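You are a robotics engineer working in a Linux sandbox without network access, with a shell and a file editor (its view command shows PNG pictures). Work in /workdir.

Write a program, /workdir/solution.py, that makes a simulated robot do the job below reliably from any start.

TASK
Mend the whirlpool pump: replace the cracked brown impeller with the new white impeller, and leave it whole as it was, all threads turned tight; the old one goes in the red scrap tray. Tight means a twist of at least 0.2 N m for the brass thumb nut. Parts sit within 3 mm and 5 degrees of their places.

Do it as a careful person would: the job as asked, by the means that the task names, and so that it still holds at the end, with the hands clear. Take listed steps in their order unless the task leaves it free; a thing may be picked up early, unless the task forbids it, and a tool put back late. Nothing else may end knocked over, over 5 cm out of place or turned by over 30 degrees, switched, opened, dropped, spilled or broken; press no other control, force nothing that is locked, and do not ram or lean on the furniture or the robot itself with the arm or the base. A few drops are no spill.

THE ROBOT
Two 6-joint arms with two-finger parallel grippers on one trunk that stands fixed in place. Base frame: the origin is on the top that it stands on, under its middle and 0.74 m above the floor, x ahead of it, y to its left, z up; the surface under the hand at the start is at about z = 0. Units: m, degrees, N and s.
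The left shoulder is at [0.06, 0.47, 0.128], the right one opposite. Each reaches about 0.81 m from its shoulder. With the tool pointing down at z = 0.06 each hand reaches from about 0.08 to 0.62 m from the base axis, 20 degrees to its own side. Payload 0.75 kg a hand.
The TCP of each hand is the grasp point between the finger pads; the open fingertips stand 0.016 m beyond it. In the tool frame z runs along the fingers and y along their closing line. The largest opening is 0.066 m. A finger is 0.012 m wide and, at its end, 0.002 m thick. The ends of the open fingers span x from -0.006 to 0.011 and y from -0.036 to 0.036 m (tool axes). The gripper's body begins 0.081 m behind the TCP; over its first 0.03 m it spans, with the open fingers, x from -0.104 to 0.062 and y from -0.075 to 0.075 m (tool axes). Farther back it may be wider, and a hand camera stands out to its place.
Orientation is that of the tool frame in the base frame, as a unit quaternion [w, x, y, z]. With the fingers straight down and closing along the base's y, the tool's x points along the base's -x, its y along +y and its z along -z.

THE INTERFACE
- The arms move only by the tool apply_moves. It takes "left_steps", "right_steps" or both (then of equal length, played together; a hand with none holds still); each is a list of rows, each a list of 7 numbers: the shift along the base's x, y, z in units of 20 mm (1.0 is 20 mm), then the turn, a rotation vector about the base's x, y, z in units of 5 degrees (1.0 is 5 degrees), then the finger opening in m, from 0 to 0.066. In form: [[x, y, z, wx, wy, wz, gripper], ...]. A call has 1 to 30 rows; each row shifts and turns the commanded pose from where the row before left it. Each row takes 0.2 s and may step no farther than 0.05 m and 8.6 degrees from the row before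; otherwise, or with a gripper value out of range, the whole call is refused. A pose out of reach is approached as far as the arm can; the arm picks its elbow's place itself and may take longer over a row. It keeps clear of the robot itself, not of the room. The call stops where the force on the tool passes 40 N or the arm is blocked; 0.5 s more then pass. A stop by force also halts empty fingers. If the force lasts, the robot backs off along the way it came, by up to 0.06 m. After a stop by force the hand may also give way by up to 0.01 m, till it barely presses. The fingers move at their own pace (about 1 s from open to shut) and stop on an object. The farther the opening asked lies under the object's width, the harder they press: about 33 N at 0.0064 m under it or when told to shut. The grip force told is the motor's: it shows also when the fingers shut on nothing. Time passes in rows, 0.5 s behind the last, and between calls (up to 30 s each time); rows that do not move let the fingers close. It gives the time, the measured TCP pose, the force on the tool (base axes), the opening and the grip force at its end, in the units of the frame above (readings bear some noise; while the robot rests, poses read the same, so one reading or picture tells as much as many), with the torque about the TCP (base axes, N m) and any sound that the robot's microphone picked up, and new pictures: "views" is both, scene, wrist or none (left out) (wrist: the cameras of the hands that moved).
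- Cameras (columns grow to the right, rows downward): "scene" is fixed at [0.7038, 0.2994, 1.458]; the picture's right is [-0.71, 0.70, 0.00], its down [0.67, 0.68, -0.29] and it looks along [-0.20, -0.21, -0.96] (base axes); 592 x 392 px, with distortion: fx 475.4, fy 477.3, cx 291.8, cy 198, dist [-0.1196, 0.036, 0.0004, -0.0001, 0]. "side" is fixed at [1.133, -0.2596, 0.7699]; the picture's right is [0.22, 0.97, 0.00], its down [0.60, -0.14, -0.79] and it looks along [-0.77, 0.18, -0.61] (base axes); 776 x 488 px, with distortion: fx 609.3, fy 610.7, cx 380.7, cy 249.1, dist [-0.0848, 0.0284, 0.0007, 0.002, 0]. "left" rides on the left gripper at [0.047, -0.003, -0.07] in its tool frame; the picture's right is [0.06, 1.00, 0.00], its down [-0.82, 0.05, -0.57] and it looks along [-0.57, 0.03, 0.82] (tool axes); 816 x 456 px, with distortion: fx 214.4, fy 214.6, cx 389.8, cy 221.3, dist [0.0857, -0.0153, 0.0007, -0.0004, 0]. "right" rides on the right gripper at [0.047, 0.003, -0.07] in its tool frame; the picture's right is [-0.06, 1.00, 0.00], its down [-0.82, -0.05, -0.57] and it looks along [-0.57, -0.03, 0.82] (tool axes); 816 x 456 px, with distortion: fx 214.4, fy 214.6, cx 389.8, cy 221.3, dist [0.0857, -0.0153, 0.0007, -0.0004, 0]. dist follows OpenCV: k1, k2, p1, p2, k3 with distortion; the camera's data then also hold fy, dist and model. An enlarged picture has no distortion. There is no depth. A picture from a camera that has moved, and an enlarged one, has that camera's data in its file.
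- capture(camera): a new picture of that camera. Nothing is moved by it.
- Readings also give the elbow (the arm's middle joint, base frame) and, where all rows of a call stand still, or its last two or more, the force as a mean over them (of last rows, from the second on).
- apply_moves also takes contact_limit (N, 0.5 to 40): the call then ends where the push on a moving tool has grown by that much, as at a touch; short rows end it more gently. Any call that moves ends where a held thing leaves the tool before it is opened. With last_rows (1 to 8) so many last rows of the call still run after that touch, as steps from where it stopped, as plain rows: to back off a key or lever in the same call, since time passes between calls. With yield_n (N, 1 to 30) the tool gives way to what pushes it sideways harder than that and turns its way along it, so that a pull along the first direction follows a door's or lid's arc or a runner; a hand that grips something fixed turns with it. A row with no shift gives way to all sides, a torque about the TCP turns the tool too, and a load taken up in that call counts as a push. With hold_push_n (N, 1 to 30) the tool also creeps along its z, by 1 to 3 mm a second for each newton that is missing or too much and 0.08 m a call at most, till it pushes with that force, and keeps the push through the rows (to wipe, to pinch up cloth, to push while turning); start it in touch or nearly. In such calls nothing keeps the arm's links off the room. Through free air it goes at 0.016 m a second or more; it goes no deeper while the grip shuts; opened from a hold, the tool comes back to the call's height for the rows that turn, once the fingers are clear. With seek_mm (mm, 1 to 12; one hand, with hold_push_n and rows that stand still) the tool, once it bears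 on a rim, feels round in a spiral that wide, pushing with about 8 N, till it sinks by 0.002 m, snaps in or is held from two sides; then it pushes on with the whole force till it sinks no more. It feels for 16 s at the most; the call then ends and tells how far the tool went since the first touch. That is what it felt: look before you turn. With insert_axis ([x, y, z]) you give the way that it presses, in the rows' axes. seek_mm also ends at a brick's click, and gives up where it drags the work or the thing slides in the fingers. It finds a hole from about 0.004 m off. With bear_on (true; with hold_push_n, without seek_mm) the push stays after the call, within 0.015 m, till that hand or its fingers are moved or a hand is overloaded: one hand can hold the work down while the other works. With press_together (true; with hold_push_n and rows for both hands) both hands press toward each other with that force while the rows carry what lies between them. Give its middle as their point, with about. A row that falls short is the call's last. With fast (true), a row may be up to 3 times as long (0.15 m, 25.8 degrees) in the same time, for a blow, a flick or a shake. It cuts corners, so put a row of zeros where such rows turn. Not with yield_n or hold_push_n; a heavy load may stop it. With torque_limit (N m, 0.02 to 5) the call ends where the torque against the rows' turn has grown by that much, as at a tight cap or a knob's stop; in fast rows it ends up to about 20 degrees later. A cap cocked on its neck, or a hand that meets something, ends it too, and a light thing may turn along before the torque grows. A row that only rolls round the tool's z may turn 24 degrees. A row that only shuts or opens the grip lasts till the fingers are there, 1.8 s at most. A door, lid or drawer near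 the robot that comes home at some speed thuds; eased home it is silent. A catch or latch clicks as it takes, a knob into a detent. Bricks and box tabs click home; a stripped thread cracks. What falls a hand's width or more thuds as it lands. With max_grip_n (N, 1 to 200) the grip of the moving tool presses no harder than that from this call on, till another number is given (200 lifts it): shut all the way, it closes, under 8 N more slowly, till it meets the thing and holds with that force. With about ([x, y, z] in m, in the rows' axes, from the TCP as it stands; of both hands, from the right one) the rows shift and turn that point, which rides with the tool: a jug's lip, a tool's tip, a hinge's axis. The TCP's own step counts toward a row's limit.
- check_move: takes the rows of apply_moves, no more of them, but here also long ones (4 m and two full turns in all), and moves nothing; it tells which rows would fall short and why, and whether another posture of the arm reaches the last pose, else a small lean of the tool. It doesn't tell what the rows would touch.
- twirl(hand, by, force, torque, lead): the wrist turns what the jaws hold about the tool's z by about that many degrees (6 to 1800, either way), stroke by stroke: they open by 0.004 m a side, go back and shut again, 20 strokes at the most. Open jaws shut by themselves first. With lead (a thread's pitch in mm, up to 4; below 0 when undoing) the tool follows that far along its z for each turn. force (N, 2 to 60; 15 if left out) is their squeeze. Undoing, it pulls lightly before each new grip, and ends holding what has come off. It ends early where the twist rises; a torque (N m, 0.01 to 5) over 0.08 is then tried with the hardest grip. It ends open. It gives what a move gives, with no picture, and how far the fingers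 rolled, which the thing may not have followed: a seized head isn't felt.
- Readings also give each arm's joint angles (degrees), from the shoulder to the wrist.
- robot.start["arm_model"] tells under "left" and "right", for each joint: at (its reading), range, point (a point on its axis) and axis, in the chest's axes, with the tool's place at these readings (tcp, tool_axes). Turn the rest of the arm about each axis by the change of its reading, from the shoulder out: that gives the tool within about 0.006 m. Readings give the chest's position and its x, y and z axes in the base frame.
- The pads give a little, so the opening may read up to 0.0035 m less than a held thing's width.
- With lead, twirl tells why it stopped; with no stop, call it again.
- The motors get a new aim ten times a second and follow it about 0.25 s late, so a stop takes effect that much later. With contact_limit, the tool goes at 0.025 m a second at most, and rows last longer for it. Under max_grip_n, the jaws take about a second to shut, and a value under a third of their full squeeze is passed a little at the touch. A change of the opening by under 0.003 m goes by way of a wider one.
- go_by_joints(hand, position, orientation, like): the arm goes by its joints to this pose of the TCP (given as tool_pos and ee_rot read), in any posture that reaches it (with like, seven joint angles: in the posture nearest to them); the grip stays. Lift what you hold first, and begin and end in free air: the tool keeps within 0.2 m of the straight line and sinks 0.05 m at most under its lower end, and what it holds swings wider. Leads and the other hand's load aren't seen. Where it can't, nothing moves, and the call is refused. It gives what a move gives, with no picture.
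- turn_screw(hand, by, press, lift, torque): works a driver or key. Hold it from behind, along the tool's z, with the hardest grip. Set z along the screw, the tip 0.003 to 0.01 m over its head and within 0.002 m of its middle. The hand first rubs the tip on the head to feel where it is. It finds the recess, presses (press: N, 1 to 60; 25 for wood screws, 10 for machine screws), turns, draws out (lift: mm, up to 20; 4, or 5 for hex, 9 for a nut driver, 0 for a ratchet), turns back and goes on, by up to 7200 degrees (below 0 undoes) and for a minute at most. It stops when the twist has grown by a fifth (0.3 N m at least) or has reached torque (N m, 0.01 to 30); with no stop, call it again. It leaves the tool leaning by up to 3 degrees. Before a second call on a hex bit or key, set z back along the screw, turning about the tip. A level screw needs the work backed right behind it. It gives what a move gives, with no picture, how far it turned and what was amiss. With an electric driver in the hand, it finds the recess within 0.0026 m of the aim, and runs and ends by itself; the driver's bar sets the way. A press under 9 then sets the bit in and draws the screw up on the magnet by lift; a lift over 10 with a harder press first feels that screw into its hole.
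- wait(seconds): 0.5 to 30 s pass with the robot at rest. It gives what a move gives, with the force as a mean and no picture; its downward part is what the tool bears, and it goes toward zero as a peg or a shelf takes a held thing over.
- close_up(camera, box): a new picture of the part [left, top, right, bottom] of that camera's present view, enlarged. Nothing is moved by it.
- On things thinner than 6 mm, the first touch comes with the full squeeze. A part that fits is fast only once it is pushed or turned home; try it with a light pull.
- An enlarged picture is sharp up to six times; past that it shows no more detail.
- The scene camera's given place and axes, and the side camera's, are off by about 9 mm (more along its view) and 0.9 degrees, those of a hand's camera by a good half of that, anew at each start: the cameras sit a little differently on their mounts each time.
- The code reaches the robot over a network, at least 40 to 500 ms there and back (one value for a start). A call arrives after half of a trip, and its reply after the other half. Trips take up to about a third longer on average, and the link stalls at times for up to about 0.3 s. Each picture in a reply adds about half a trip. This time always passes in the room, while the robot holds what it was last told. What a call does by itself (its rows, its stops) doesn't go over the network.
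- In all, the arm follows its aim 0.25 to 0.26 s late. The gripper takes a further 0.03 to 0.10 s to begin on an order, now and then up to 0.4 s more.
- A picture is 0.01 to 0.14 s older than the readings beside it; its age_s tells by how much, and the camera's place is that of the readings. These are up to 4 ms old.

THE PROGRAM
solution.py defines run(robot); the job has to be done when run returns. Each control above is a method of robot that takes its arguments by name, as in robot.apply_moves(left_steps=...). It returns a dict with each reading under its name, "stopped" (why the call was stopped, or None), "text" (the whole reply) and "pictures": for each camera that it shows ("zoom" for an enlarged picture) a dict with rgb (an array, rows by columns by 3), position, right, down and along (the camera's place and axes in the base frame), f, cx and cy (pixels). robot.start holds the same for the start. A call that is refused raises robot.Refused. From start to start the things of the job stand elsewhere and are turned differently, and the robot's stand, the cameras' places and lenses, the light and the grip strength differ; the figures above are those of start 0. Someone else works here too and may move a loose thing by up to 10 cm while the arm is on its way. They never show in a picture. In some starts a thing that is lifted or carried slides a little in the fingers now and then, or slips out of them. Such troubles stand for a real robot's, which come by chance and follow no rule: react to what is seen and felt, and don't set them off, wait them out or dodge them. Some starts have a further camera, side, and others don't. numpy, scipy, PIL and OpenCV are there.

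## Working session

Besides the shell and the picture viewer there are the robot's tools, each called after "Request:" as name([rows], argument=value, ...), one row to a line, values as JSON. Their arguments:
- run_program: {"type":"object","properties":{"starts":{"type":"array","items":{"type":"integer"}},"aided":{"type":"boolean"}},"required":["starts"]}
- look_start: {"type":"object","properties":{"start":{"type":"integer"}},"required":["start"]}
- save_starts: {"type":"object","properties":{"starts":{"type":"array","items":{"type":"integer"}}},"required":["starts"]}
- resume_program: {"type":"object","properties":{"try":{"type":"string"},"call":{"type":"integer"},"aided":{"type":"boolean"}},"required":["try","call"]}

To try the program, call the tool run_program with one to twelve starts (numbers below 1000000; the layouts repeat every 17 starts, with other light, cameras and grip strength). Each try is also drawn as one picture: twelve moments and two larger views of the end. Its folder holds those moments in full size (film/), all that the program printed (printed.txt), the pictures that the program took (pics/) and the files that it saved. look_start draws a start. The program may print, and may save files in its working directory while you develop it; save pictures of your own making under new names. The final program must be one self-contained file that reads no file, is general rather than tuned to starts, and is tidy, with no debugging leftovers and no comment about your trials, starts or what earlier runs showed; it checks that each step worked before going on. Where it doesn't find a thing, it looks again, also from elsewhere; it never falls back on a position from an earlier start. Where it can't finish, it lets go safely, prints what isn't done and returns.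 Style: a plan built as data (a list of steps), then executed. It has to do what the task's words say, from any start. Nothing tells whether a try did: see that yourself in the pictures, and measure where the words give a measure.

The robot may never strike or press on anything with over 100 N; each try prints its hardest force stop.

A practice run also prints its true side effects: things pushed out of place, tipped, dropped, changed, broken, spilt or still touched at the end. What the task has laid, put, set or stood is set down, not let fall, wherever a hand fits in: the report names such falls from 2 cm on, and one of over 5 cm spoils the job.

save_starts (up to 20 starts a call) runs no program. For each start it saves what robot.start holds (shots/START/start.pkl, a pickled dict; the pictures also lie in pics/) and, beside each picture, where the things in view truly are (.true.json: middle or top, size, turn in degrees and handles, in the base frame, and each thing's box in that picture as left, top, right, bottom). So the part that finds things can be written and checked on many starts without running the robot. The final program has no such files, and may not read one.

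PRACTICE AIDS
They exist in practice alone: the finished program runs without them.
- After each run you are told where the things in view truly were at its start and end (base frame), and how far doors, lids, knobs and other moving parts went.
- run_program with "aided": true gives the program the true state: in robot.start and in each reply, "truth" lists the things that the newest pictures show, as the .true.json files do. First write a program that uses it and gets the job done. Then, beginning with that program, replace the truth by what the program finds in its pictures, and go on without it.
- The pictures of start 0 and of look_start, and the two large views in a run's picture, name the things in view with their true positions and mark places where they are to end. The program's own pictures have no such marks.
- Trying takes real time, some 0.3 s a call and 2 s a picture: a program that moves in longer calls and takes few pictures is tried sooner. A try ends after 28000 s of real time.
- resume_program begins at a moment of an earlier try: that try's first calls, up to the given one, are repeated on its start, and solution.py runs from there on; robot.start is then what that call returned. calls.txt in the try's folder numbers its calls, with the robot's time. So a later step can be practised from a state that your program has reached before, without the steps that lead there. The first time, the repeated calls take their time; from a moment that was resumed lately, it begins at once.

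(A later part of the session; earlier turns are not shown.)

View /workdir/pics/a.png

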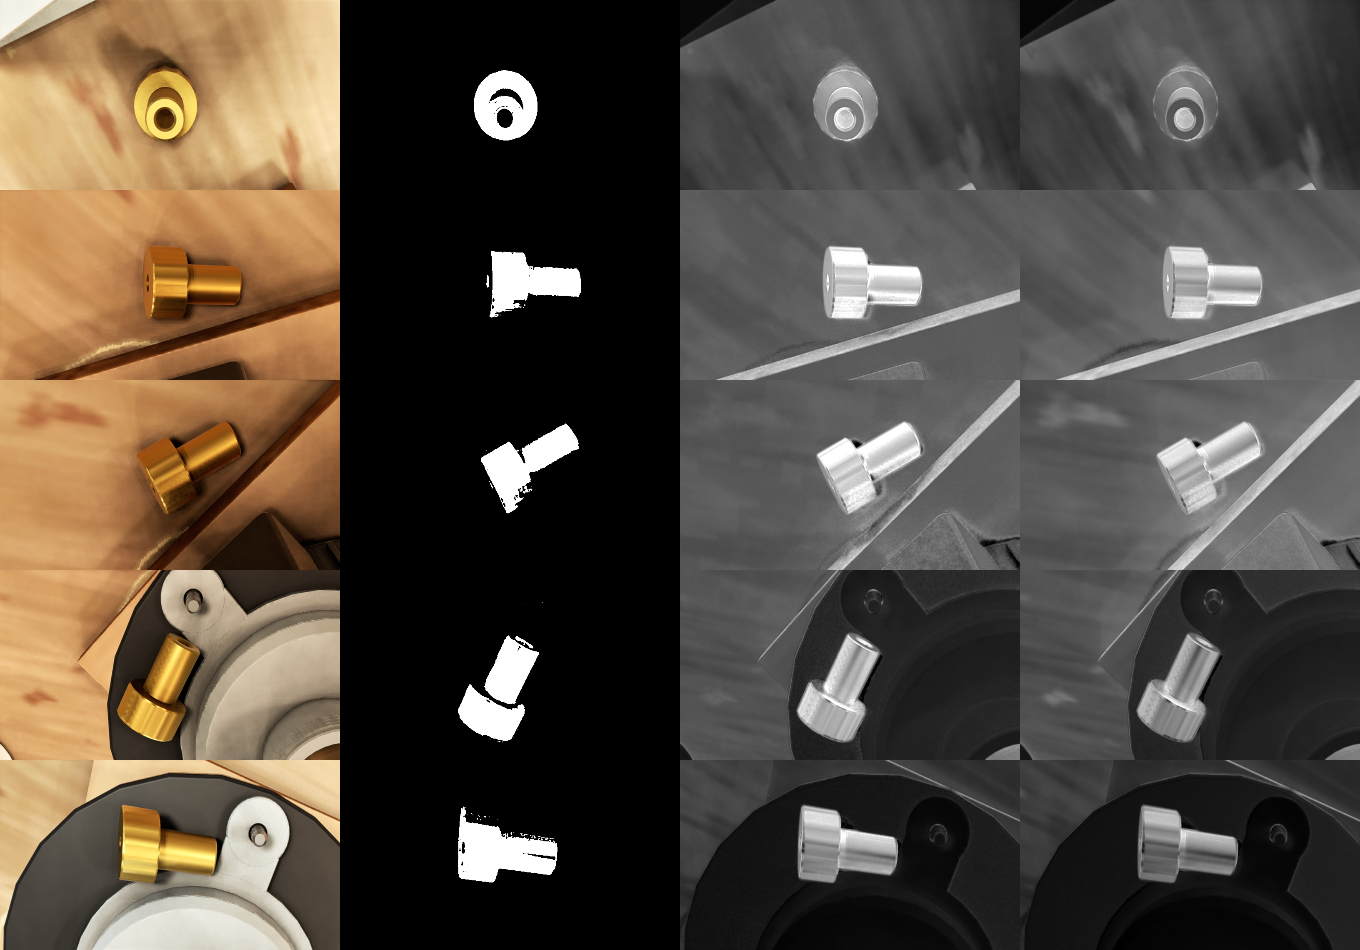

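```bash
cd /workdir && mkdir -p bak/src6 && cp src/*.py bak/src6/ && wc -l src/*.py exp/*.py && cat src/a_geom.py src/b_fit.py
```

```text
   121 src/a_geom.py
   370 src/b_fit.py
   151 src/c_shapes.py
   258 src/d_arm.py
   243 src/e_room.py
   275 src/f_eyes.py
   363 src/g_job.py
    42 src/h_plan.py
    37 exp/dbg.py
    81 exp/dev.py
    73 exp/e1.py
    18 exp/e2.py
    58 exp/e3.py
    84 exp/e4.py
    83 exp/e5.py
    27 exp/kin.py
    58 exp/lib0.py
    19 exp/settle.py
     2 exp/short.py
    19 exp/x1.py
    14 exp/x2.py
  2396 total
from dataclasses import dataclass, replace
from functools import cached_property
from itertools import chain, product

import cv2
import numpy as np
from scipy.spatial.transform import Rotation

MM = 0.001
UP = np.array([0.0, 0.0, 1.0])


# ---------------------------------------------------------------- poses

def pose(position=(0, 0, 0), rotation=None):
    """A 4 x 4 pose from a position and a 3 x 3 rotation."""
    matrix = np.eye(4)
    matrix[:3, 3] = position
    if rotation is not None:
        matrix[:3, :3] = rotation
    return matrix


def turn(vector):
    """The rotation matrix of a rotation vector given in degrees."""
    return cv2.Rodrigues(np.radians(np.asarray(vector, float)))[0]


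def turn_vector(rotation):
    return Rotation.from_matrix(rotation[:3, :3]).as_rotvec(degrees=True)


def upright(position, yaw=0.0):
    return pose(position, turn([0, 0, yaw]))


def inverse(matrix):
    return pose(-matrix[:3, :3].T @ matrix[:3, 3], matrix[:3, :3].T)


def carry(matrix, points):
    return np.asarray(points) @ matrix[:3, :3].T + matrix[:3, 3]


def yaw_of(matrix):
    return np.degrees(np.arctan2(matrix[1, 0] - matrix[0, 1], matrix[0, 0] + matrix[1, 1]))


def tilt_of(matrix):
    return angle_between(matrix[..., :3, 2], UP)


def shifted(at, shift):
    at = np.array(at)
    at[..., :3, 3] += shift
    return at


def offset(to, start):
    """The shift and the turn (degrees) from one pose to another, as six numbers in the base's axes."""
    return np.concatenate([to[:3, 3] - start[:3, 3], turn_vector(to @ inverse(start))])


def displaced(at, by):
    """The reverse of offset."""
    return pose(at[:3, 3] + by[:3], turn(by[3:]) @ at[:3, :3])


def heading(angle):
    angle = np.radians(angle)
    return np.stack([np.cos(angle), np.sin(angle), np.zeros_like(angle)], -1)


def bearing(vector):
    return np.degrees(np.arctan2(vector[..., 1], vector[..., 0]))


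def wrap(angle):
    return (angle + 180) % 360 - 180


def norm(vector):
    return float(np.linalg.norm(vector))


def lengths(vectors):
    return np.linalg.norm(vectors, axis=-1)


def unit(vectors):
    return vectors / (lengths(vectors)[..., None] + 1e-12)


def angle_between(first, second):
    return np.degrees(np.arccos(np.clip(np.sum(first * second, -1), -1, 1)))


def excess(values):
    return np.maximum(values, 0)


def grid(middle, span, pitch):
    """A level square of points round a middle."""
    ticks = np.arange(-np.ceil(span / pitch), np.ceil(span / pitch) + 1) * pitch
    return middle + np.stack(np.meshgrid(ticks, ticks, [0.0]), -1)[:, :, 0]


def circle(radius, height, count=16):
    return radius * heading(np.arange(count) * 360 / count) + height * UP


def polygon(corners, count):
    """So many points on each side of a closed polygon."""
    corners = np.array(corners, float)
    return np.vstack([np.linspace(a, b, count, endpoint=False) for a, b in zip(corners, np.roll(corners, -1, 0))])


def rectangle(half_x, half_y, height, count=6):
    return polygon([(half_x * i, half_y * j, height) for i, j in ((1, 1), (-1, 1), (-1, -1), (1, -1))], count)


# ---------------------------------------------------------------- pictures

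WOOD = np.array([0.19, 0.34, 5.25])


class View:
    """One picture with its lens and the pose that the robot tells for its camera."""

    def __init__(self, picture):
        self.rgb = np.asarray(picture["rgb"])
        self.size = np.array(self.rgb.shape[1::-1])
        self.focal = np.array([picture["f"], picture.get("fy", picture["f"])], float)
        self.centre = np.array([picture["cx"], picture["cy"]], float)
        self.dist = np.asarray(picture.get("dist", np.zeros(5)), float)
        u, _, vt = np.linalg.svd(np.column_stack([picture[k] for k in ("right", "down", "along")]))
        self.pose = pose(picture["position"], u @ vt)
        self.smooth = cv2.GaussianBlur(self.rgb.astype(np.float32), (0, 0), 0.8)
        self.hidden = np.zeros(self.rgb.shape[:2], np.uint8)
        self.maps = {}

    def project(self, points):
        """Pixels of points in the camera's frame; what the lens can't see lands far outside."""
        points = np.asarray(points, float)
        xy = points[..., :2] / np.maximum(points[..., 2:], 1e-3)
        x, y = xy[..., 0], xy[..., 1]
        k1, k2, p1, p2, k3 = self.dist
        r2 = np.minimum(x * x + y * y, 4.5)
        gain = 1 + r2 * (k1 + r2 * (k2 + r2 * k3))
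        bent = np.stack([x * gain + 2 * p1 * x * y + p2 * (r2 + 2 * x * x),
                         y * gain + p1 * (r2 + 2 * y * y) + 2 * p2 * x * y], -1)
        return bent * self.focal + self.centre

    def rays(self, pixels):
        """Directions of pixels in the camera's frame, at unit depth."""
        pixels = np.asarray(pixels, float)
        rays = np.concatenate([(pixels - self.centre) / self.focal, np.ones(pixels.shape[:-1] + (1,))], -1)
        for _ in range(12):
            rays[..., :2] -= 0.8 * (self.project(rays) - pixels) / self.focal
        return rays

    def shows(self, pixels, margin=3):
        inside = np.all((pixels > margin) & (pixels < self.size - 1 - margin), -1)
        spot = np.where(inside[..., None], pixels, 0).round().astype(int)
        return inside & (self.hidden[spot[..., 1], spot[..., 0]] == 0)

    def edge_maps(self, blur):
        """For 16 directions of brightening, then 16 of either sign: how near such an edge runs, from 0 to 1."""
        if blur not in self.maps:
            dx, dy = (cv2.Sobel(self.smooth, cv2.CV_32F, i, 1 - i, scale=0.125) for i in (1, 0))
            channel = np.argmax(dx * dx + dy * dy, 2)[..., None]
            sign = np.sign(np.take_along_axis(dx, channel, 2)[..., 0] * dx.sum(2)
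                           + np.take_along_axis(dy, channel, 2)[..., 0] * dy.sum(2))
            dx, dy = (np.take_along_axis(d, channel, 2)[..., 0] * sign for d in (dx, dy))
            strength = np.hypot(dx, dy) / (0.6 + self.smooth.mean(2) / 250) * (self.hidden == 0)
            worth, angle = strength ** 2 / (strength ** 2 + 64), np.arctan2(dy, dx)
            disc = cv2.getStructuringElement(cv2.MORPH_ELLIPSE, (2 * blur + 1,) * 2)
            maps = [worth * np.maximum(np.cos(angle - k * np.pi / 8), 0) ** 12 for k in range(16)]
            maps = [cv2.GaussianBlur(cv2.dilate(m.astype(np.float32), disc), (0, 0), 0.6 * blur) for m in maps]
            self.maps[blur] = np.array(maps + [np.maximum(maps[k], maps[k - 8]) for k in range(16)])
        return self.maps[blur]

    @cached_property
    def tints(self):
        """Masks of the colours that matter, judged against the colour of the table's wood."""
        logs = np.log(self.smooth + 8)
        tone = np.dstack([logs[..., 0] - logs[..., 1], logs[..., 1] - logs[..., 2], logs[..., 1]])
        likely = np.all(np.abs(tone - WOOD) < (0.14, 0.18, 0.4), 2)
        wood = np.median(tone[likely], 0) if likely.mean() > 0.03 else WOOD
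        red, yellow, light = np.moveaxis(tone - wood, 2, 0)
        tints = dict(wood=(np.abs(red) < 0.14) & (yellow > -0.15) & (yellow < 0.22) & (light > -0.5),
                     pale=(tone[..., 1] < 0.6 * wood[1]) & (red < 0) & (tone[..., 0] > -0.04) & (light > -0.65),
                     red=(red > 0.27) & (logs[..., 0] > wood[2] - 1.0),
                     brass=(yellow > 0.22) & (red < 0.4 * yellow) & (red > -0.25) & (light > -1.4),
                     dark=logs[..., 0] < wood[2] - 0.45)
        span = np.ones((int(self.focal[0] / 25),) * 2, np.uint8)
        tints["paper"] = cv2.morphologyEx(tints["pale"].astype(np.uint8), cv2.MORPH_CLOSE, span) > 0
        rough = cv2.morphologyEx(logs[..., 0], cv2.MORPH_GRADIENT, np.ones((5, 5), np.uint8))
        tints["plain red"] = tints["red"] & (rough < 0.08)
        return tints

    def changed_spots(self, before):
        """The pixels at which this picture differs from an earlier one of the same camera, the clearest first."""
        now, then = (np.log(view.smooth + 12) for view in (self, before))
        now -= np.median(now - then, (0, 1))
        near = np.ones((3, 3), np.uint8)
        gaps = excess(now - cv2.dilate(then, near)) + excess(cv2.erode(then, near) - now)
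        gaps = cv2.GaussianBlur(gaps.max(2), (0, 0), 2.5) * (self.hidden == 0)
        rows, columns = np.nonzero((gaps >= cv2.dilate(gaps, np.ones((25, 25), np.uint8))) & (gaps > 0.03))
        return np.column_stack([columns, rows])[np.argsort(-gaps[rows, columns])]

    def read_off(self, mask, points):
        """For points of the camera's frame: which are seen and lie in the mask, and which are seen at all."""
        pixels = self.project(points)
        seen = self.shows(pixels, 1) & (points[..., 2] > 0.02)
        spot = np.where(seen[..., None], pixels, 0).round().astype(int)
        return seen & mask[spot[..., 1], spot[..., 0]], seen

    def hide(self, points):
        """Masks what lies behind the hull of these points of the camera's frame."""
        hull = [cv2.convexHull(np.clip(self.project(points), -20000, 20000).astype(np.int32))]
        cv2.fillPoly(self.hidden, hull, 1)
        cv2.polylines(self.hidden, hull, True, 1, int(3 + 0.02 * self.focal[0]))
        self.maps = {}

    def sample(self, pixels):
        spots = np.asarray(pixels, np.float32)
        return cv2.remap(self.smooth, spots[..., 0], spots[..., 1], cv2.INTER_LINEAR, borderMode=cv2.BORDER_REPLICATE)


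# ---------------------------------------------------------------- shapes and their edges

FORM_ERROR = 0.3 * MM


class Lathe:
    """A turned body. Its profile lists (radius, height, mark) in mm, up the outside and in over the top.

    Marks: "o" an edge only where it is an outline, "e" also where both of its faces show, "x" never.
    A further "+" or "-" tells that the picture gets brighter or darker away from the axis.
    """

    def __init__(self, profile, place=np.eye(4), facets=0, arc=None):
        self.profile, self.place, self.facets, self.arc = profile, place, facets, arc
        self.points = np.array([p[:2] for p in profile], float) * MM
        self.middle = carry(place, [0, 0, self.points[:, 1].mean()])
        step = np.diff(self.points, axis=0)
        normals = np.column_stack([step[:, 1], -step[:, 0]]) / np.hypot(*step.T)[:, None]
        self.normals = np.vstack([[0, -1], normals, [0, 1]])
        slim = np.cos(np.pi / facets) if facets else 1.0
        self.drums = [(min(a[0], b[0]) * slim, a[1], b[1]) for a, b in zip(self.points, self.points[1:])
                      if b[1] > a[1]]

    def moved(self, place):
        return Lathe(self.profile, place @ self.place, self.facets, self.arc)

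    def edges(self, eye):
        """Rows of point, tangent, point just clear of the surface, brightness step and whether it shows."""
        eye = carry(inverse(self.place), eye)
        rows = []
        for i, ((r, z), (_, _, mark)) in enumerate(zip(self.points, self.profile)):
            sign = ("+" in mark) - ("-" in mark)
            if "x" not in mark:
                rows.append(self._ring(eye, r, z, self.normals[i], self.normals[i + 1], mark, sign))
            if i and z - self.points[i - 1, 1] > 4 * MM and r == self.points[i - 1, 0]:
                rows.append(self._wall(eye, r, self.points[i - 1, 1], z, sign))
        if not rows:
            return np.zeros((0, 11))
        rows = np.vstack(rows)
        rows[:, 0:3] = carry(self.place, rows[:, 0:3])
        rows[:, 3:6] = rows[:, 3:6] @ self.place[:3, :3].T
        rows[:, 6:9] = carry(self.place, rows[:, 6:9])
        return rows

    def _ring(self, eye, r, z, below, above, mark, sign):
        count = 24 * int(np.clip(round(r / (8 * MM)) + 1, 1, 6))
        angle = (np.arange(count) + 0.5) * 2 * np.pi / count
        facing, radius = angle, np.full(count, r)
        if self.facets:
            pitch = 2 * np.pi / self.facets
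            facing = (np.floor(angle / pitch) + 0.5) * pitch
            radius = r * np.cos(pitch / 2) / np.cos(angle - facing)
        out = np.column_stack([np.cos(facing), np.sin(facing), np.zeros(count)])
        points = np.column_stack([radius * np.cos(angle), radius * np.sin(angle), np.full(count, z)])
        sight = eye - points
        sight /= np.linalg.norm(sight, axis=1)[:, None]
        faces = [n[0] * out + n[1] * UP for n in (below, above)]
        lit = [np.sum(face * sight, 1) for face in faces]
        shows = (np.maximum(*lit) > 0) if "e" in mark else (lit[0] * lit[1] < 0)
        if self.arc:
            shows &= np.abs(wrap(np.degrees(angle))) <= self.arc
        clear = points + 0.8 * MM * (faces[0] + faces[1])
        return np.column_stack([points, np.cross(UP, out), clear, np.full(count, sign), shows])

    @staticmethod
    def _wall(eye, r, low, high, sign):
        heights = np.linspace(low + MM, high - MM, 12)
        spread = np.degrees(np.arccos(min(1.0, r / max(norm(eye[:2]), 1e-6))))
        rows = []
        for side in (-1, 1):
            out = heading(bearing(eye) + side * spread)
            points = r * out + heights[:, None] * UP
            rows.append(np.column_stack([points, np.tile(side * UP, (12, 1)), points + 0.8 * MM * out,
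                                         np.full(12, sign), np.full(12, spread > 25)]))
        return np.vstack(rows)

    def blocks(self, points, eye):
        """Which of the sight lines from the points to the eye pass through this body."""
        back = inverse(self.place)
        start = carry(back, points)
        way = carry(back, eye) - start
        a = np.sum(way[:, :2] ** 2, 1) + 1e-12
        middle = -np.sum(way[:, :2] * start[:, :2], 1) / a
        miss = np.sum((start[:, :2] + middle[:, None] * way[:, :2]) ** 2, 1)
        rise = np.where(np.abs(way[:, 2]) < 1e-9, 1e-9, way[:, 2])
        blocked = np.zeros(len(start), bool)
        for r, low, high in self.drums:
            half = np.sqrt(np.maximum(r * r - miss, 0) / a)
            t0, t1 = (low - start[:, 2]) / rise, (high - start[:, 2]) / rise
            enter = np.maximum(np.maximum(middle - half, np.minimum(t0, t1)), 0)
            blocked |= enter < np.minimum(middle + half, np.maximum(t0, t1))
        return blocked


class Ridge:
    """A straight edge between two points (mm). With a sign of 1 it is brighter on its right hand in the picture."""

    drums = ()

    def __init__(self, start, end, count, sign=0):
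        self.ends, self.count, self.sign = np.array([start, end], float) * MM, count, sign
        self.middle = self.ends.mean(0)

    def moved(self, place):
        return Ridge(*carry(place, self.ends) / MM, self.count, self.sign)

    def edges(self, eye):
        points = np.linspace(*self.ends, self.count + 2)[1:-1]
        rest = np.ones((self.count, 1))
        return np.hstack([points, rest * unit(self.ends[1] - self.ends[0]), points, rest * self.sign, rest])


def moved(shape, place):
    return [body.moved(place) for body in shape]


def outline(shape, eye):
    """The edge rows of a shape, with those marked as not showing that it hides itself."""
    rows = np.vstack([body.edges(eye) for body in shape])
    for body in shape:
        if body.drums:
            seen = np.flatnonzero(rows[:, 10])
            rows[seen[body.blocks(rows[seen, 6:9], eye)], 10] = 0
    return rows


def trace(view, rows, at):
    """Pixels and picture normals (pointing away from the body's axis) of edge rows, and which of them show."""
    points = carry(at, rows[:, :3])
    pixels = view.project(points)
    along = view.project(points + 1e-4 * rows[:, 3:6] @ at[:3, :3].T) - pixels
    normals = np.column_stack([-along[:, 1], along[:, 0]]) / (np.hypot(*along.T)[:, None] + 1e-12)
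    return pixels, normals, (rows[:, 10] > 0) & (points[:, 2] > 0.01) & view.shows(pixels)


def match_edges(view, pixels, normals, signs, reach):
    """For each model point: the offset along its normal to the likeliest picture edge, and that edge's worth."""
    half = int(np.ceil(2.5 * reach)) + 2
    offsets = np.arange(-half, half + 1.0)
    line = pixels[:, None] + offsets[None, :, None] * normals[:, None]
    across = np.column_stack([normals[:, 1], -normals[:, 0]])[:, None]
    colours = sum(view.sample(line + k * across) for k in (-1.5, 0, 1.5)) / 3
    slope = (colours[:, 2:] - colours[:, :-2]) / 2
    strength = np.sqrt(np.mean(slope ** 2, 2)) / (0.6 + colours[:, 1:-1].mean(2) / 250)
    strength *= slope.sum(2) * signs[:, None] >= 0
    before, here, after = strength[:, :-2], strength[:, 1:-1], strength[:, 2:]
    peaks = (here >= before) & (here > after) & (here > 2.0) & view.shows(line[:, 2:-2], 1)
    place = offsets[2:-2] + 0.5 * (before - after) / np.minimum(before - 2 * here + after, -1e-6) * peaks
    worth = peaks * here / (here + 10.0)
    best = np.argmax(worth * np.exp(-0.5 * (place / reach) ** 2), 1)
    index = np.arange(len(pixels))
    return place[index, best], worth[index, best]


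def nudge(at, step, pivot):
    """A pose turned (degrees) about a pivot of its own frame and shifted (mm), both in its own axes."""
    spin = turn(step[3:])
    return at @ pose(pivot - spin @ pivot + step[:3] * MM, spin)


def fit_shape(views, shape, guess, slack, reaches=(6, 4, 3, 2, 1.5, 1, 1)):
    """The pose of a shape in the camera's frame that lays its edges on those of the views.

    slack gives how far the guess may be off: three shifts (mm) and three turns (degrees) in the shape's axes.
    Returns the pose, the share of the edges in view that were matched, and how many those are.
    """
    pivot = np.mean([body.middle for body in shape], 0)
    state, slack = np.zeros(6), np.maximum(slack, 1e-3)
    share, count = 0.0, 0
    for reach in reaches:
        at = nudge(guess, state, pivot)
        rows = outline(shape, inverse(at)[:3, 3])
        slopes, gaps, worths, widths = [], [], [], []
        for view in views:
            pixels, normals, seen = trace(view, rows, at)
            if seen.sum() < 5:
                continue
            pixels, normals, points = pixels[seen], normals[seen], rows[seen, :3]
            width = max(reach, FORM_ERROR * view.focal[0] / np.median(carry(at, points)[:, 2]))
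            gap, worth = match_edges(view, pixels, normals, rows[seen, 9], width)
            moves = [view.project(carry(nudge(guess, state + 0.01 * e, pivot), points)) - pixels for e in np.eye(6)]
            slopes.append(np.column_stack([np.sum(m * normals, 1) / 0.01 for m in moves]))
            gaps.append(gap)
            worths.append(worth)
            widths.append(np.full(len(gap), width))
        if not gaps:
            return at, 0.0, 0
        slopes, gaps, worths, widths = map(np.concatenate, (slopes, gaps, worths, widths))
        step = np.zeros(6)
        for _ in range(4):
            rest = gaps - slopes @ step
            weights = 0.15 * worths / widths ** 2 / (1 + (rest / (0.7 * widths)) ** 2) ** 2
            step = np.linalg.solve(slopes.T @ (weights[:, None] * slopes) + np.diag(slack ** -2.0),
                                   slopes.T @ (weights * gaps) - state / slack ** 2)
        state += step
        hits = np.minimum(worths / 0.35, 1) * np.exp(-0.5 * ((gaps - slopes @ step) / widths) ** 2)
        share, count = float(hits.mean()), len(gaps)
    return nudge(guess, state, pivot), share, count


def search_shape(view, shape, guesses, plane, span, blur, keep):
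    """The best few poses among the guesses, each shifted by up to span (m) along the x and y axes of plane."""
    maps, found = view.edge_maps(blur), []
    for guess in guesses:
        rows = outline(shape, inverse(guess)[:3, 3])
        rows = rows[rows[:, 10] > 0]
        rows = rows[np.linspace(0, len(rows) - 1, min(len(rows), 220)).astype(int)]
        _, normals, _ = trace(view, rows, guess)
        bins = np.round(np.arctan2(normals[:, 1], normals[:, 0]) * 8 / np.pi).astype(int)
        bins = np.where(rows[:, 9] == 0, bins % 16 + 16, (bins + 8 * (rows[:, 9] < 0)) % 16)
        points = carry(guess, rows[:, :3])
        pitch = 1.2 * blur * max(np.median(points[:, 2]), 0.05) / view.focal[0]
        shifts = grid(np.zeros(3), span, pitch) @ plane[:3, :3].T
        pixels = view.project(points + shifts[:, :, None])
        seen = view.shows(pixels)
        spot = np.where(seen[..., None], pixels, 0).round().astype(int)
        score = np.where(seen, maps[bins, spot[..., 1], spot[..., 0]], 0.25).mean(2).astype(np.float32)
        for j, i in np.argwhere(score >= cv2.dilate(score, np.ones((5, 5), np.uint8))):
            found.append((score[j, i], shifted(guess, shifts[j, i])))
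    found.sort(key=lambda item: -item[0])
    return [at for _, at in found[:keep]]


def find_shape(views, shape, guesses, plane, span, slack, blur=3, keep=4):
    """Searches for a shape in the first view and fits it to all; gives the pose of the best match."""
    fits = []
    for at in search_shape(views[0], shape, guesses, plane, span, blur, keep):
        at, _, _ = fit_shape(views[:1], shape, at, slack, [blur * k for k in (2.5, 2, 1.5, 1.2, 1)])
        fits.append(fit_shape(views, shape, at, slack, (6, 4, 2, 1.5, 1, 1) if views[1:] else (2, 1.5, 1, 1)))
    return max(fits, key=lambda fit: (fit[1] - 0.25) * np.sqrt(fit[2]))[0]


def search_pattern(view, camera, pattern, middle, span, pitch, yaws):
    """The score and the upright pose with which a pattern of colours fits best round the middle.

    A pattern lists (points in mm, tint, whether they show it).
    """
    def scores(spots, yaw):
        total = 0
        for points, tint, wanted in pattern:
            placed = carry(inverse(camera), spots)[..., None, :] + points * MM @ (camera[:3, :3].T @ turn(UP * yaw)).T
            hits, seen = view.read_off(view.tints[tint], placed)
            right = (hits if wanted else seen & ~hits).sum(-1)
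            total = total + (right + 0.6 * (~seen).sum(-1)) / len(points)
        return total / len(pattern)

    found, spots, step = [], grid(middle, span, pitch), np.ptp(yaws[:2])
    coarse = np.array([scores(spots, yaw) for yaw in yaws])
    best = coarse.max(0)
    for _ in range(8):
        j, i = np.unravel_index(best.argmax(), best.shape)
        spot, yaw = spots[j, i], yaws[coarse[:, j, i].argmax()]
        for scale in (1, 1, 0.5):
            near = grid(spot, pitch * scale, pitch * scale / 3).reshape(-1, 3)
            turns = np.unique(yaw + step * scale * np.linspace(-1, 1, 5))
            fine = np.array([scores(near, yaw) for yaw in turns])
            k, n = np.nonzero(fine >= fine.max() - 0.01)
            spot, yaw = near[n].mean(0), turns[k].mean()
        found.append((fine.max(), upright(spot, yaw)))
        best[max(j - 2, 0):j + 3, max(i - 2, 0):i + 3] = -1
    return max(found, key=lambda item: item[0])
```

```bash
cd /workdir && cat src/c_shapes.py src/d_arm.py
```

```text
# ---------------------------------------------------------------- the things of the job (lengths in mm)

NUTS = ("the first nut", "the second nut", "the third nut")
OLD, NEW, LID = "the brown impeller", "the white impeller", "the cover"

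DECK = 135 * MM
NUT_TIGHT, NUT_LOOSE, STUD_TIP, SHAFT_TIP = 6 * MM, 12 * MM, 21 * MM, 26 * MM
STUDS = [upright(78 * MM * heading(angle), angle) for angle in (90, -20, 200)]

FLANGE = [Lathe([(93.5, -8.8, "o+"), (93.5, 0, "o+")], facets=24)]
COVER = [
    Lathe([(60, 0, "e-"), (60, 6, "o-"), (52.9, 6, "x"), (52.9, 24.7, "o"), (49.4, 29, "o"), (24.9, 29, "x"),
           (24.9, 64, "o"), (20, 64, "e+")], facets=32),
    Lathe([(13.5, 54, "x"), (13.5, 91.7, "o"), (9, 91.7, "e+")], pose([0, 0, 15.7 * MM], turn([90, 0, 0]))),
    *[Lathe([(13, 0, "o"), (13, 6, "o")], stud, arc=115) for stud in STUDS],
]
RIM = [
    *FLANGE,
    Lathe([(55.3, 0.5, "e-"), (51.45, 0.5, "e+")]),
]
STUD = [Lathe([(3, 0, "e-"), (3, 19.9, "o-"), (1.9, 21, "o-")])]
NUT = [Lathe([(7.35, 0, "e"), (7.35, 24.5, "x"), (13.05, 24.5, "o"), (13.05, 38, "o"), (3.1, 38, "e+")])]
VANE = [Ridge((*start, 12.9), (*end, 12.9), 6, sign) for start, end, sign in (
    ((14.2, -0.2), (24.6, 10.1), -1), ((24.9, 10.6), (29.9, 24.6), -1),
    ((12.4, 1.6), (22.8, 11.9), 1), ((22.5, 11.4), (27.5, 25.4), 1))]
IMPELLER = [
    Lathe([(40, 0.8, "o"), (40, 2.6, "o"), (12, 2.6, "x"), (12, 30.1, "o"), (10.1, 32, "e")], facets=32),
    *[edge for angle in range(0, 360, 60) for edge in moved(VANE, upright((0, 0, 0), angle))],
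]

NUT_BULK = np.array([(0, 0, 13, 38)]) * MM
IMPELLER_BULK = np.array([(0, 0, 40, 11), (0, 0, 12, 32)]) * MM
COVER_BULK = np.array([*[(*stud[:2, 3] / MM, 13, 5) for stud in STUDS], (0, -62, 14, 29), (0, -79, 14, 29),
                       (0, 0, 60, 5), (0, 0, 53, 27), (0, 0, 25, 64)]) * MM
LYING = pose(UP * 10 * MM, turn([0, -84, 0]))

BOARD = pose([0, -29 * MM, 132 * MM], turn([63, 0, 0]))
PUMP_COLOURS = [(circle(68, 0), "dark", True), (circle(86, 0), "dark", True), (circle(112, 0), "dark", False),
                (circle(36, 29), "pale", True)]
IMPELLER_COLOURS = [(np.vstack([circle(34, 5), circle(18, 15, 8)]), "pale", True), (circle(52, 0), "pale", False)]
NUT_COLOURS = [(circle(5, 13, 8), "brass", True), (circle(36, 13), "brass", False)]
TRAY_COLOURS = [(rectangle(71, 61, 28), "red", True), (rectangle(92, 82, 22), "red", False),
                (np.vstack([rectangle(42, 34, 4, 4), circle(20, 4, 8)]), "plain red", True)]
LEAFLET_COLOURS = [(carry(BOARD, rectangle(x * MM, y * MM, 0, 8)) / MM, "paper", inside)
                   for x, y, inside in ((198, 136, True), (150, 90, True), (225, 164, False), (250, 190, False))]


def finger_edges(opening):
    """The edges of both fingertips as the hand camera sees them, in the tool's frame."""
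    edges, y = [], opening / 2 / MM + 0.2
    for side in (-1, 1):
        near, far, back = (7.5, side * y, 16), (-2.3, side * y, 16), (7.5, side * (y + 1.5), 16)
        for start, end, count in ((far, near, 16), ((-12.4, side * (y + 2.6), -14), far, 24),
                                  (near, back, 2), (back, (13.7, side * (y + 14), -14), 24)):
            edges.append(Ridge(start, end, count, -side))
    return edges


def finger_outline(opening, side):
    corners = np.array([[-2.3, 0, 16], [7.5, 0, 16], [7.5, 2, 16], [17, 18, -25], [30, 40, -50], [0, 60, -60],
                        [-19, 3, -50]]) * MM + [0, opening / 2, 0]
    corners *= [1, side, 1]
    return polygon(corners, 7)


@dataclass(eq=False)
class Part:
    """A loose part of the pump, with its frame at the middle of its underside. Lengths are in metres."""

    name: str
    shape: list
    bulk: np.ndarray            # upright drums that hold it: x, y, radius and top
    pinch: float                # the height at which it is gripped
    period: int                 # the turn after which it looks the same, 0 for a round thing
    seat: np.ndarray            # its place in the pump's frame
    on_pump: np.ndarray = None  # where it is in that frame, as long as it is on the pump
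    at: np.ndarray = None
    lost: bool = False
    endwise: bool = False       # whether it lies on its side and is to be gripped by its ends
    thread: float = 0.0         # the degrees that a nut is still to be undone

    @property
    def radius(self):
        return np.max(lengths(self.bulk[:, :2]) + self.bulk[:, 2])

    @property
    def height(self):
        return self.bulk[-1, 3]

    @property
    def width(self):
        return self.height if self.endwise else 2 * self.bulk[-1, 2]

    @property
    def opening(self):
        return min(self.width + (0.012 if self.endwise else 0.02), 0.066)

    @property
    def rise(self):
        """How far the hand goes up to be well clear of it."""
        return self.height - self.pinch + 0.04

    @property
    def middle(self):
        """The point at which it is gripped. A thing that isn't upright is taken higher, for the fingertips' sake."""
        if self.endwise:
            return carry(self.at, UP * self.height / 2) + UP * 6 * MM
        return carry(self.at, UP * self.pinch) + UP * MM * np.interp(tilt_of(self.at), (45, 75, 180), (0, 1.5, 5))

    def drums(self):
        """Upright drums that hold it as it stands or lies: x, y, radius and top."""
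        if tilt_of(self.at) > 45:
            x, y, z = carry(self.at, UP * self.height / 2)
            return [(x, y, np.hypot(self.radius, self.height / 2), z + self.radius)]
        tops = carry(self.at, self.bulk[:, [0, 1, 3]])
        return list(np.column_stack([tops[:, :2], self.bulk[:, 2], tops[:, 2]]))

    def rests(self):
        """The poses in which it may come to rest over the origin of a level surface, or lean on something there."""
        tilts = [(0, 1), (22, 8)] + [(55, 12), (80, 18), (180, 1)] * (self.shape is NUT)
        radii, heights = (self.shape[0].points - [0, self.height / 2]).T
        rests = []
        for tilt, count in tilts:
            lift = np.max(radii * np.sin(np.radians(tilt)) - heights * np.cos(np.radians(tilt)))
            rests += [upright(UP * lift, yaw) @ pose(rotation=turn([0, tilt, 0])) @ upright(-UP * self.height / 2, spin)
                      for yaw in np.arange(count) * 360 / count
                      for spin in np.arange(0, self.period or 1, 30 if tilt else 12) - yaw]
        return rests

    def grasp(self, tool):
        """Its pose in the frame of a tool that grips it; a round part counts as turned square to the fingers."""
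        grasp = inverse(tool) @ self.at
        if self.period:
            return grasp
        return grasp @ upright((0, 0, 0), bearing(-grasp[2]) if self.endwise else bearing(grasp[1]) - 90)

    def slack(self, shift, tilt):
        return [shift, shift, shift, tilt, tilt, tilt if self.period else 0.01]


def pump_parts():
    """The parts by name, as they are at the start."""
    nuts = [Part(name, NUT, NUT_BULK, 0.030, 0, shifted(stud, UP * NUT_TIGHT), thread=2400)
            for name, stud in zip(NUTS, STUDS)]
    old, new = (Part(name, IMPELLER, IMPELLER_BULK, 0.027, 60, pose(UP * 4 * MM)) for name in (OLD, NEW))
    cover = Part(LID, COVER, COVER_BULK, 0.044, 360, pose())
    for part in (*nuts, old, cover):
        part.on_pump = part.seat
    return {part.name: part for part in (*nuts, old, new, cover)}


# ---------------------------------------------------------------- the arms

OPEN, SHUT, STROKE_GAP = 0.066, 0.0, 0.038
LIGHT_GRIP, FULL_GRIP = 10, 200
PADS = 7 * MM
RUN_UP = (0.5, -2.2, -2.4, 1.2, 1.6, 1.2)


class Trouble(Exception):
    """A step did not come out as it should."""


def grip_pose(point, yaw, lean=0.0):
    """The tool with its pads at a point: fingers down and leaning forward about their closing line, front to yaw."""
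    ahead, lean = heading(yaw), np.radians(lean)[..., None]
    left, along = np.cross(UP, ahead), np.sin(lean) * ahead - np.cos(lean) * UP
    columns = np.stack(np.broadcast_arrays(np.cross(left, along), left, along, point - PADS * along), -1)
    return np.concatenate([columns, np.broadcast_to([0, 0, 0, 1], columns.shape[:-2] + (1, 4))], -2)


def grip_of(tool):
    """Point, yaw and lean of a tool pose: the reverse of grip_pose."""
    along, yaw = tool[..., :3, 2], bearing(tool[..., :3, 1]) - 90
    return tool[..., :3, 3] + PADS * along, yaw, np.degrees(np.arctan2(np.sum(along * heading(yaw), -1), -along[..., 2]))


def rolled(tool, rolls):
    """A tool pose rolled about the fingers by these angles, counterclockwise as seen from the wrist."""
    return tool @ np.array([upright((0, 0, 0), -roll) for roll in rolls])


def between(start, end, length=0.03):
    """Evenly spaced poses on the straight way from start (left out) to end, a row apart."""
    shift, spin = end[:3, 3] - start[:3, 3], turn_vector(end @ inverse(start))
    rolls = norm(shift) < 1e-9 and norm(np.cross(spin, start[:3, 2])) < 1e-6
    count = int(max(1, np.ceil(norm(shift) / length), np.ceil(norm(spin) / (23.5 if rolls else 8.4))))
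    return [pose(start[:3, 3] + shift * k / count, turn(spin * k / count) @ start[:3, :3])
            for k in range(1, count + 1)]


def close_up(robot, camera, lens, point, radius):
    """An enlarged picture round a point that is given in the camera's frame."""
    half = np.clip(lens.focal[0] * radius / max(point[2], 0.02), lens.size[1] / 12, lens.size[1] / 2)
    half = half * lens.size / lens.size[1]
    middle = np.clip(lens.project(point), half, lens.size - half)
    box = [int(round(edge)) for edge in (*(middle - half), *(middle + half))]
    return View(robot.close_up(camera=camera, box=box)["pictures"]["zoom"])


class Arm:
    """One arm with its gripper and its hand camera.

    Poses are given as the tool truly stands. The motors' readings are off from that by a small turn, the twist,
    which is measured from the pump, since that stands upright. An aim is a pose as the motors are told it.
    """

    def __init__(self, robot, side):
        self.robot, self.side = robot, side
        start, model = robot.start, robot.start["arm_model"][side]
        chest = pose(start["chest position"], np.array(start["chest axes"]).T)
        _, self.shoulder, _, elbow, _, wrist, _, tcp = carry(chest, [*model["point"], model["tcp"]])
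        self.upper, self.fore, self.palm = norm(elbow - self.shoulder), norm(wrist - elbow), norm(tcp - wrist)
        self.stretch = 0.977 * (self.upper + self.fore)
        self.parking = grip_pose([self.shoulder[0] + 0.24, self.shoulder[1], 0.325], 0.0, 15.0)
        self.twist, self.lag = np.eye(3), np.zeros(6)
        self.load, self.grasp, self.calibrated, self.levelled = None, None, False, False
        self.note(start)
        self.aim, self.opening = self.read, OPEN
        self.lens = View(start["pictures"][side])
        self.mount = inverse(self.read) @ self.lens.pose

    def note(self, reply):
        w, x, y, z = reply[self.side + "_ee_rot"]
        self.read = pose(reply[self.side + "_tool_pos"], Rotation.from_quat([x, y, z, w]).as_matrix())
        self.width, self.joints = reply[self.side + "_width"], reply[self.side + "_joint angles"]
        self.push = reply[self.side + "_force"][2]
        self.torque = -np.dot(reply[self.side + "_wrist_torque"], self.read[:3, 2])
        self.reply = reply

    # ---- where the arm is and what it can reach

    def waist(self, at):
        return turn(UP * bearing(at[:3, 3] - self.shoulder))

    def as_true(self, at):
        return pose(at[:3, 3], self.waist(at) @ self.twist @ self.waist(at).T @ at[:3, :3])

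    def as_read(self, at):
        return pose(at[:3, 3], self.waist(at) @ self.twist.T @ self.waist(at).T @ at[:3, :3])

    @property
    def tool(self):
        return self.as_true(self.read)

    @property
    def camera(self):
        return self.tool @ self.mount

    def level(self, at):
        """Corrects the twist by a thing, seen at this pose, that truly stands upright; gives its pose anew."""
        in_tool = inverse(self.tool) @ at
        axis = self.waist(self.read).T @ (self.read @ in_tool)[:3, 2]
        self.twist, self.levelled = turn(unit(np.cross(axis, UP)) * angle_between(axis, UP)), True
        return self.tool @ in_tool

    def skeleton(self, tools):
        """Elbow, wrist and the six joint axes for a stack of tool poses."""
        wrist = tools[..., :3, 3] - self.palm * tools[..., :3, 2]
        span = wrist - self.shoulder
        length = lengths(span)[..., None]
        side = unit(np.cross(UP, span))
        ahead = np.minimum((self.upper ** 2 - self.fore ** 2 + length ** 2) / (2 * length), self.upper)
        elbow = self.shoulder + (ahead * span + np.sqrt(self.upper ** 2 - ahead ** 2) * np.cross(span, side)) / length
        fore = unit(wrist - elbow)
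        return elbow, wrist, (UP, side, side, fore, unit(np.cross(fore, tools[..., :3, 2])), tools[..., :3, 2])

    def strain(self, tools):
        """How awkward tool poses are for the arm; infinite where a joint would come near its end."""
        _, wrist, (_, side, _, fore, bend, along) = self.skeleton(tools)
        spare = self.stretch - lengths(wrist - self.shoulder)
        pitch, swivel = angle_between(fore, along), angle_between(bend, side)
        roll = angle_between(bend, tools[..., :3, 1])
        fine = ((spare > -1e-6) & (lengths((wrist - self.shoulder)[..., :2]) > 0.15)
                & (pitch > 14) & (pitch < 120) & (swivel < 100) & (roll < 166))
        return np.where(fine, 40 * excess(0.04 - spare) + (swivel / 50) ** 2 + (roll / 80) ** 2, np.inf)

    def in_reach(self, tools):
        """The poses, drawn in toward the shoulder as far as the arm's length asks."""
        span = tools[..., :3, 3] - self.palm * tools[..., :3, 2] - self.shoulder
        widest = np.sqrt(excess(self.stretch ** 2 - span[..., 2] ** 2))
        return shifted(tools, -excess(lengths(span[..., :2]) - widest)[..., None] * heading(bearing(span)))

    # ---- moving

    def send(self, moves, grip=FULL_GRIP):
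        """Plays aims and finger openings in their order, and keeps track of what the hand holds."""
        rows, last, opening = [], self.aim, self.opening
        for move in moves:
            if np.isscalar(move):
                opening, move = move, last
            for aim in between(last, self.in_reach(move)):
                step = offset(aim, last) / [0.02, 0.02, 0.02, 5, 5, 5]
                rows.append((aim, [*step.tolist(), float(opening)]))
                last = aim
        for first in range(0, len(rows), 30):
            aims, steps = zip(*rows[first:first + 30])
            self.note(self.robot.apply_moves(**{self.side + "_steps": list(steps)}, max_grip_n=grip))
            stopped = self.reply["stopped"] or ""
            self.aim, self.opening = self.read if stopped else aims[-1], steps[-1][-1]
            if self.load:
                part = self.load
                part.at = self.tool @ self.grasp
                if self.width < 0.5 * part.width or "left the tool" in stopped:
                    self.load, part.lost = None, True
                    raise Trouble(f"{part.name} slipped out of the fingers")
            if stopped:
                raise Trouble(f"the {self.side} arm was {stopped}")

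    def follow(self, poses):
        self.send([self.as_read(at) for at in poses])

    def rise(self, height):
        self.send(between(self.aim, shifted(self.aim, UP * height), 0.01))

    def press(self, depth, force, step=2.5 * MM):
        """Goes on down by up to depth, till the tool bears on something with this force; tells whether it does."""
        free = self.push
        for _ in range(int(np.ceil(depth / step))):
            self.rise(-step)
            if self.push - free > force or "snap" in self.reply["text"]:
                return True
        return False

    def pull(self, height, force):
        """Draws the tool up by height, unless it is held back with this force; tells whether it got there."""
        start = self.read[2, 3]
        for _ in range(9):
            self.rise(6 * MM)
            if -self.push > force or self.read[2, 3] - start > height:
                break
        return -self.push <= force

    def leading(self, target):
        """The aim that brings the tool to a target if it lags as it does when it is lowered."""
        return displaced(self.as_read(target), self.lag)

    def note_lag(self, weight=1.0):
        self.lag += weight * (offset(self.aim, self.read) - self.lag)

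    def run_up(self, aim):
        """The moves that end at an aim with each joint eased in from the same side as always.

        Friction holds each joint anywhere within a band, so the tool's place depends on where it comes from. The
        sides are those from which the joints come when the tool is lowered.
        """
        elbow, wrist, axes = self.skeleton(aim)
        points, moves = (self.shoulder, self.shoulder, elbow, wrist, wrist, wrist), []
        for share in (1, 1, 0.6, 0.33, 0.16, 0.06, 0):
            back = np.eye(4)
            for point, axis, angle in zip(points, axes, RUN_UP):
                back = back @ pose(point, turn(axis * angle * share)) @ pose(-point)
            moves.append(back @ aim)
        return moves

    def settle(self, target, tolerance=MM, tries=2):
        """Brings the tool exactly to a pose close by: the lag of one run is taken up in the next."""
        for _ in range(tries):
            self.send(self.run_up(self.leading(target)))
            miss = self.read[:3, 3] - target[:3, 3]
            self.note_lag(1.0 if norm(miss) > 2.5 * MM else 0.6)
            if norm(miss[:2]) < tolerance and abs(miss[2]) < 3 * MM:
                return

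    # ---- seeing

    def look(self, point=None, radius=0.03):
        """A picture of the hand camera with the fingers masked; with a point, also an enlarged one round that."""
        self.lens = View(self.robot.capture(camera=self.side)["pictures"][self.side])
        views = [self.lens]
        if point is not None:
            views.append(close_up(self.robot, self.side, self.lens, carry(inverse(self.camera), point), radius))
        for view in views:
            for side in (-1, 1):
                view.hide(carry(inverse(self.mount), finger_outline(self.width, side)))
        return views

    def mask(self, views, shape, at):
        """Masks a thing at this pose in the pictures."""
        for body in moved(shape, inverse(self.camera) @ at):
            for radius, low, high in body.drums:
                for view in views:
                    view.hide(carry(body.place, np.vstack([circle(radius, low), circle(radius, high)])))

    def fit(self, views, shape, guess, slack):
        """The pose of a shape close to a guess, and the share of its edges that were found."""
        at, share, count = fit_shape(views, shape, inverse(self.camera) @ guess, np.array(slack, float))
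        return self.camera @ at, share * min(1.0, count / 30)

    def find(self, views, shape, guesses, span, slack, keep=4):
        """Like fit, for a shape that lies within span of one of the guesses."""
        base = inverse(self.camera)
        at = find_shape(views, shape, base @ np.array(guesses), base, span, np.array(slack, float), 3, keep)
        return self.fit(views, shape, self.camera @ at, slack)

    def calibrate(self):
        """Measures from the fingertips where the hand camera truly sits."""
        self.lens = View(self.robot.capture(camera=self.side)["pictures"][self.side])
        edges, told = finger_edges(self.width), inverse(self.mount)
        slack = np.array([8, 8, 8, 0.3, 0.3, 0.3])
        guesses = [told @ pose([0, 0, z * MM]) for z in range(-16, 17, 2)]
        at = find_shape([self.lens], edges, guesses, told, 0.016, slack, blur=2, keep=5)
        zoom = close_up(self.robot, self.side, self.lens, carry(at, [0, 0, 0.004]), 0.024)
        at, share, _ = fit_shape([self.lens, zoom], edges, pose(at[:3, 3], told[:3, :3]), slack, (4, 3, 2, 1.5, 1, 1))
        if share > 0.6:
            self.mount, self.calibrated = inverse(at), True
        return share
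```

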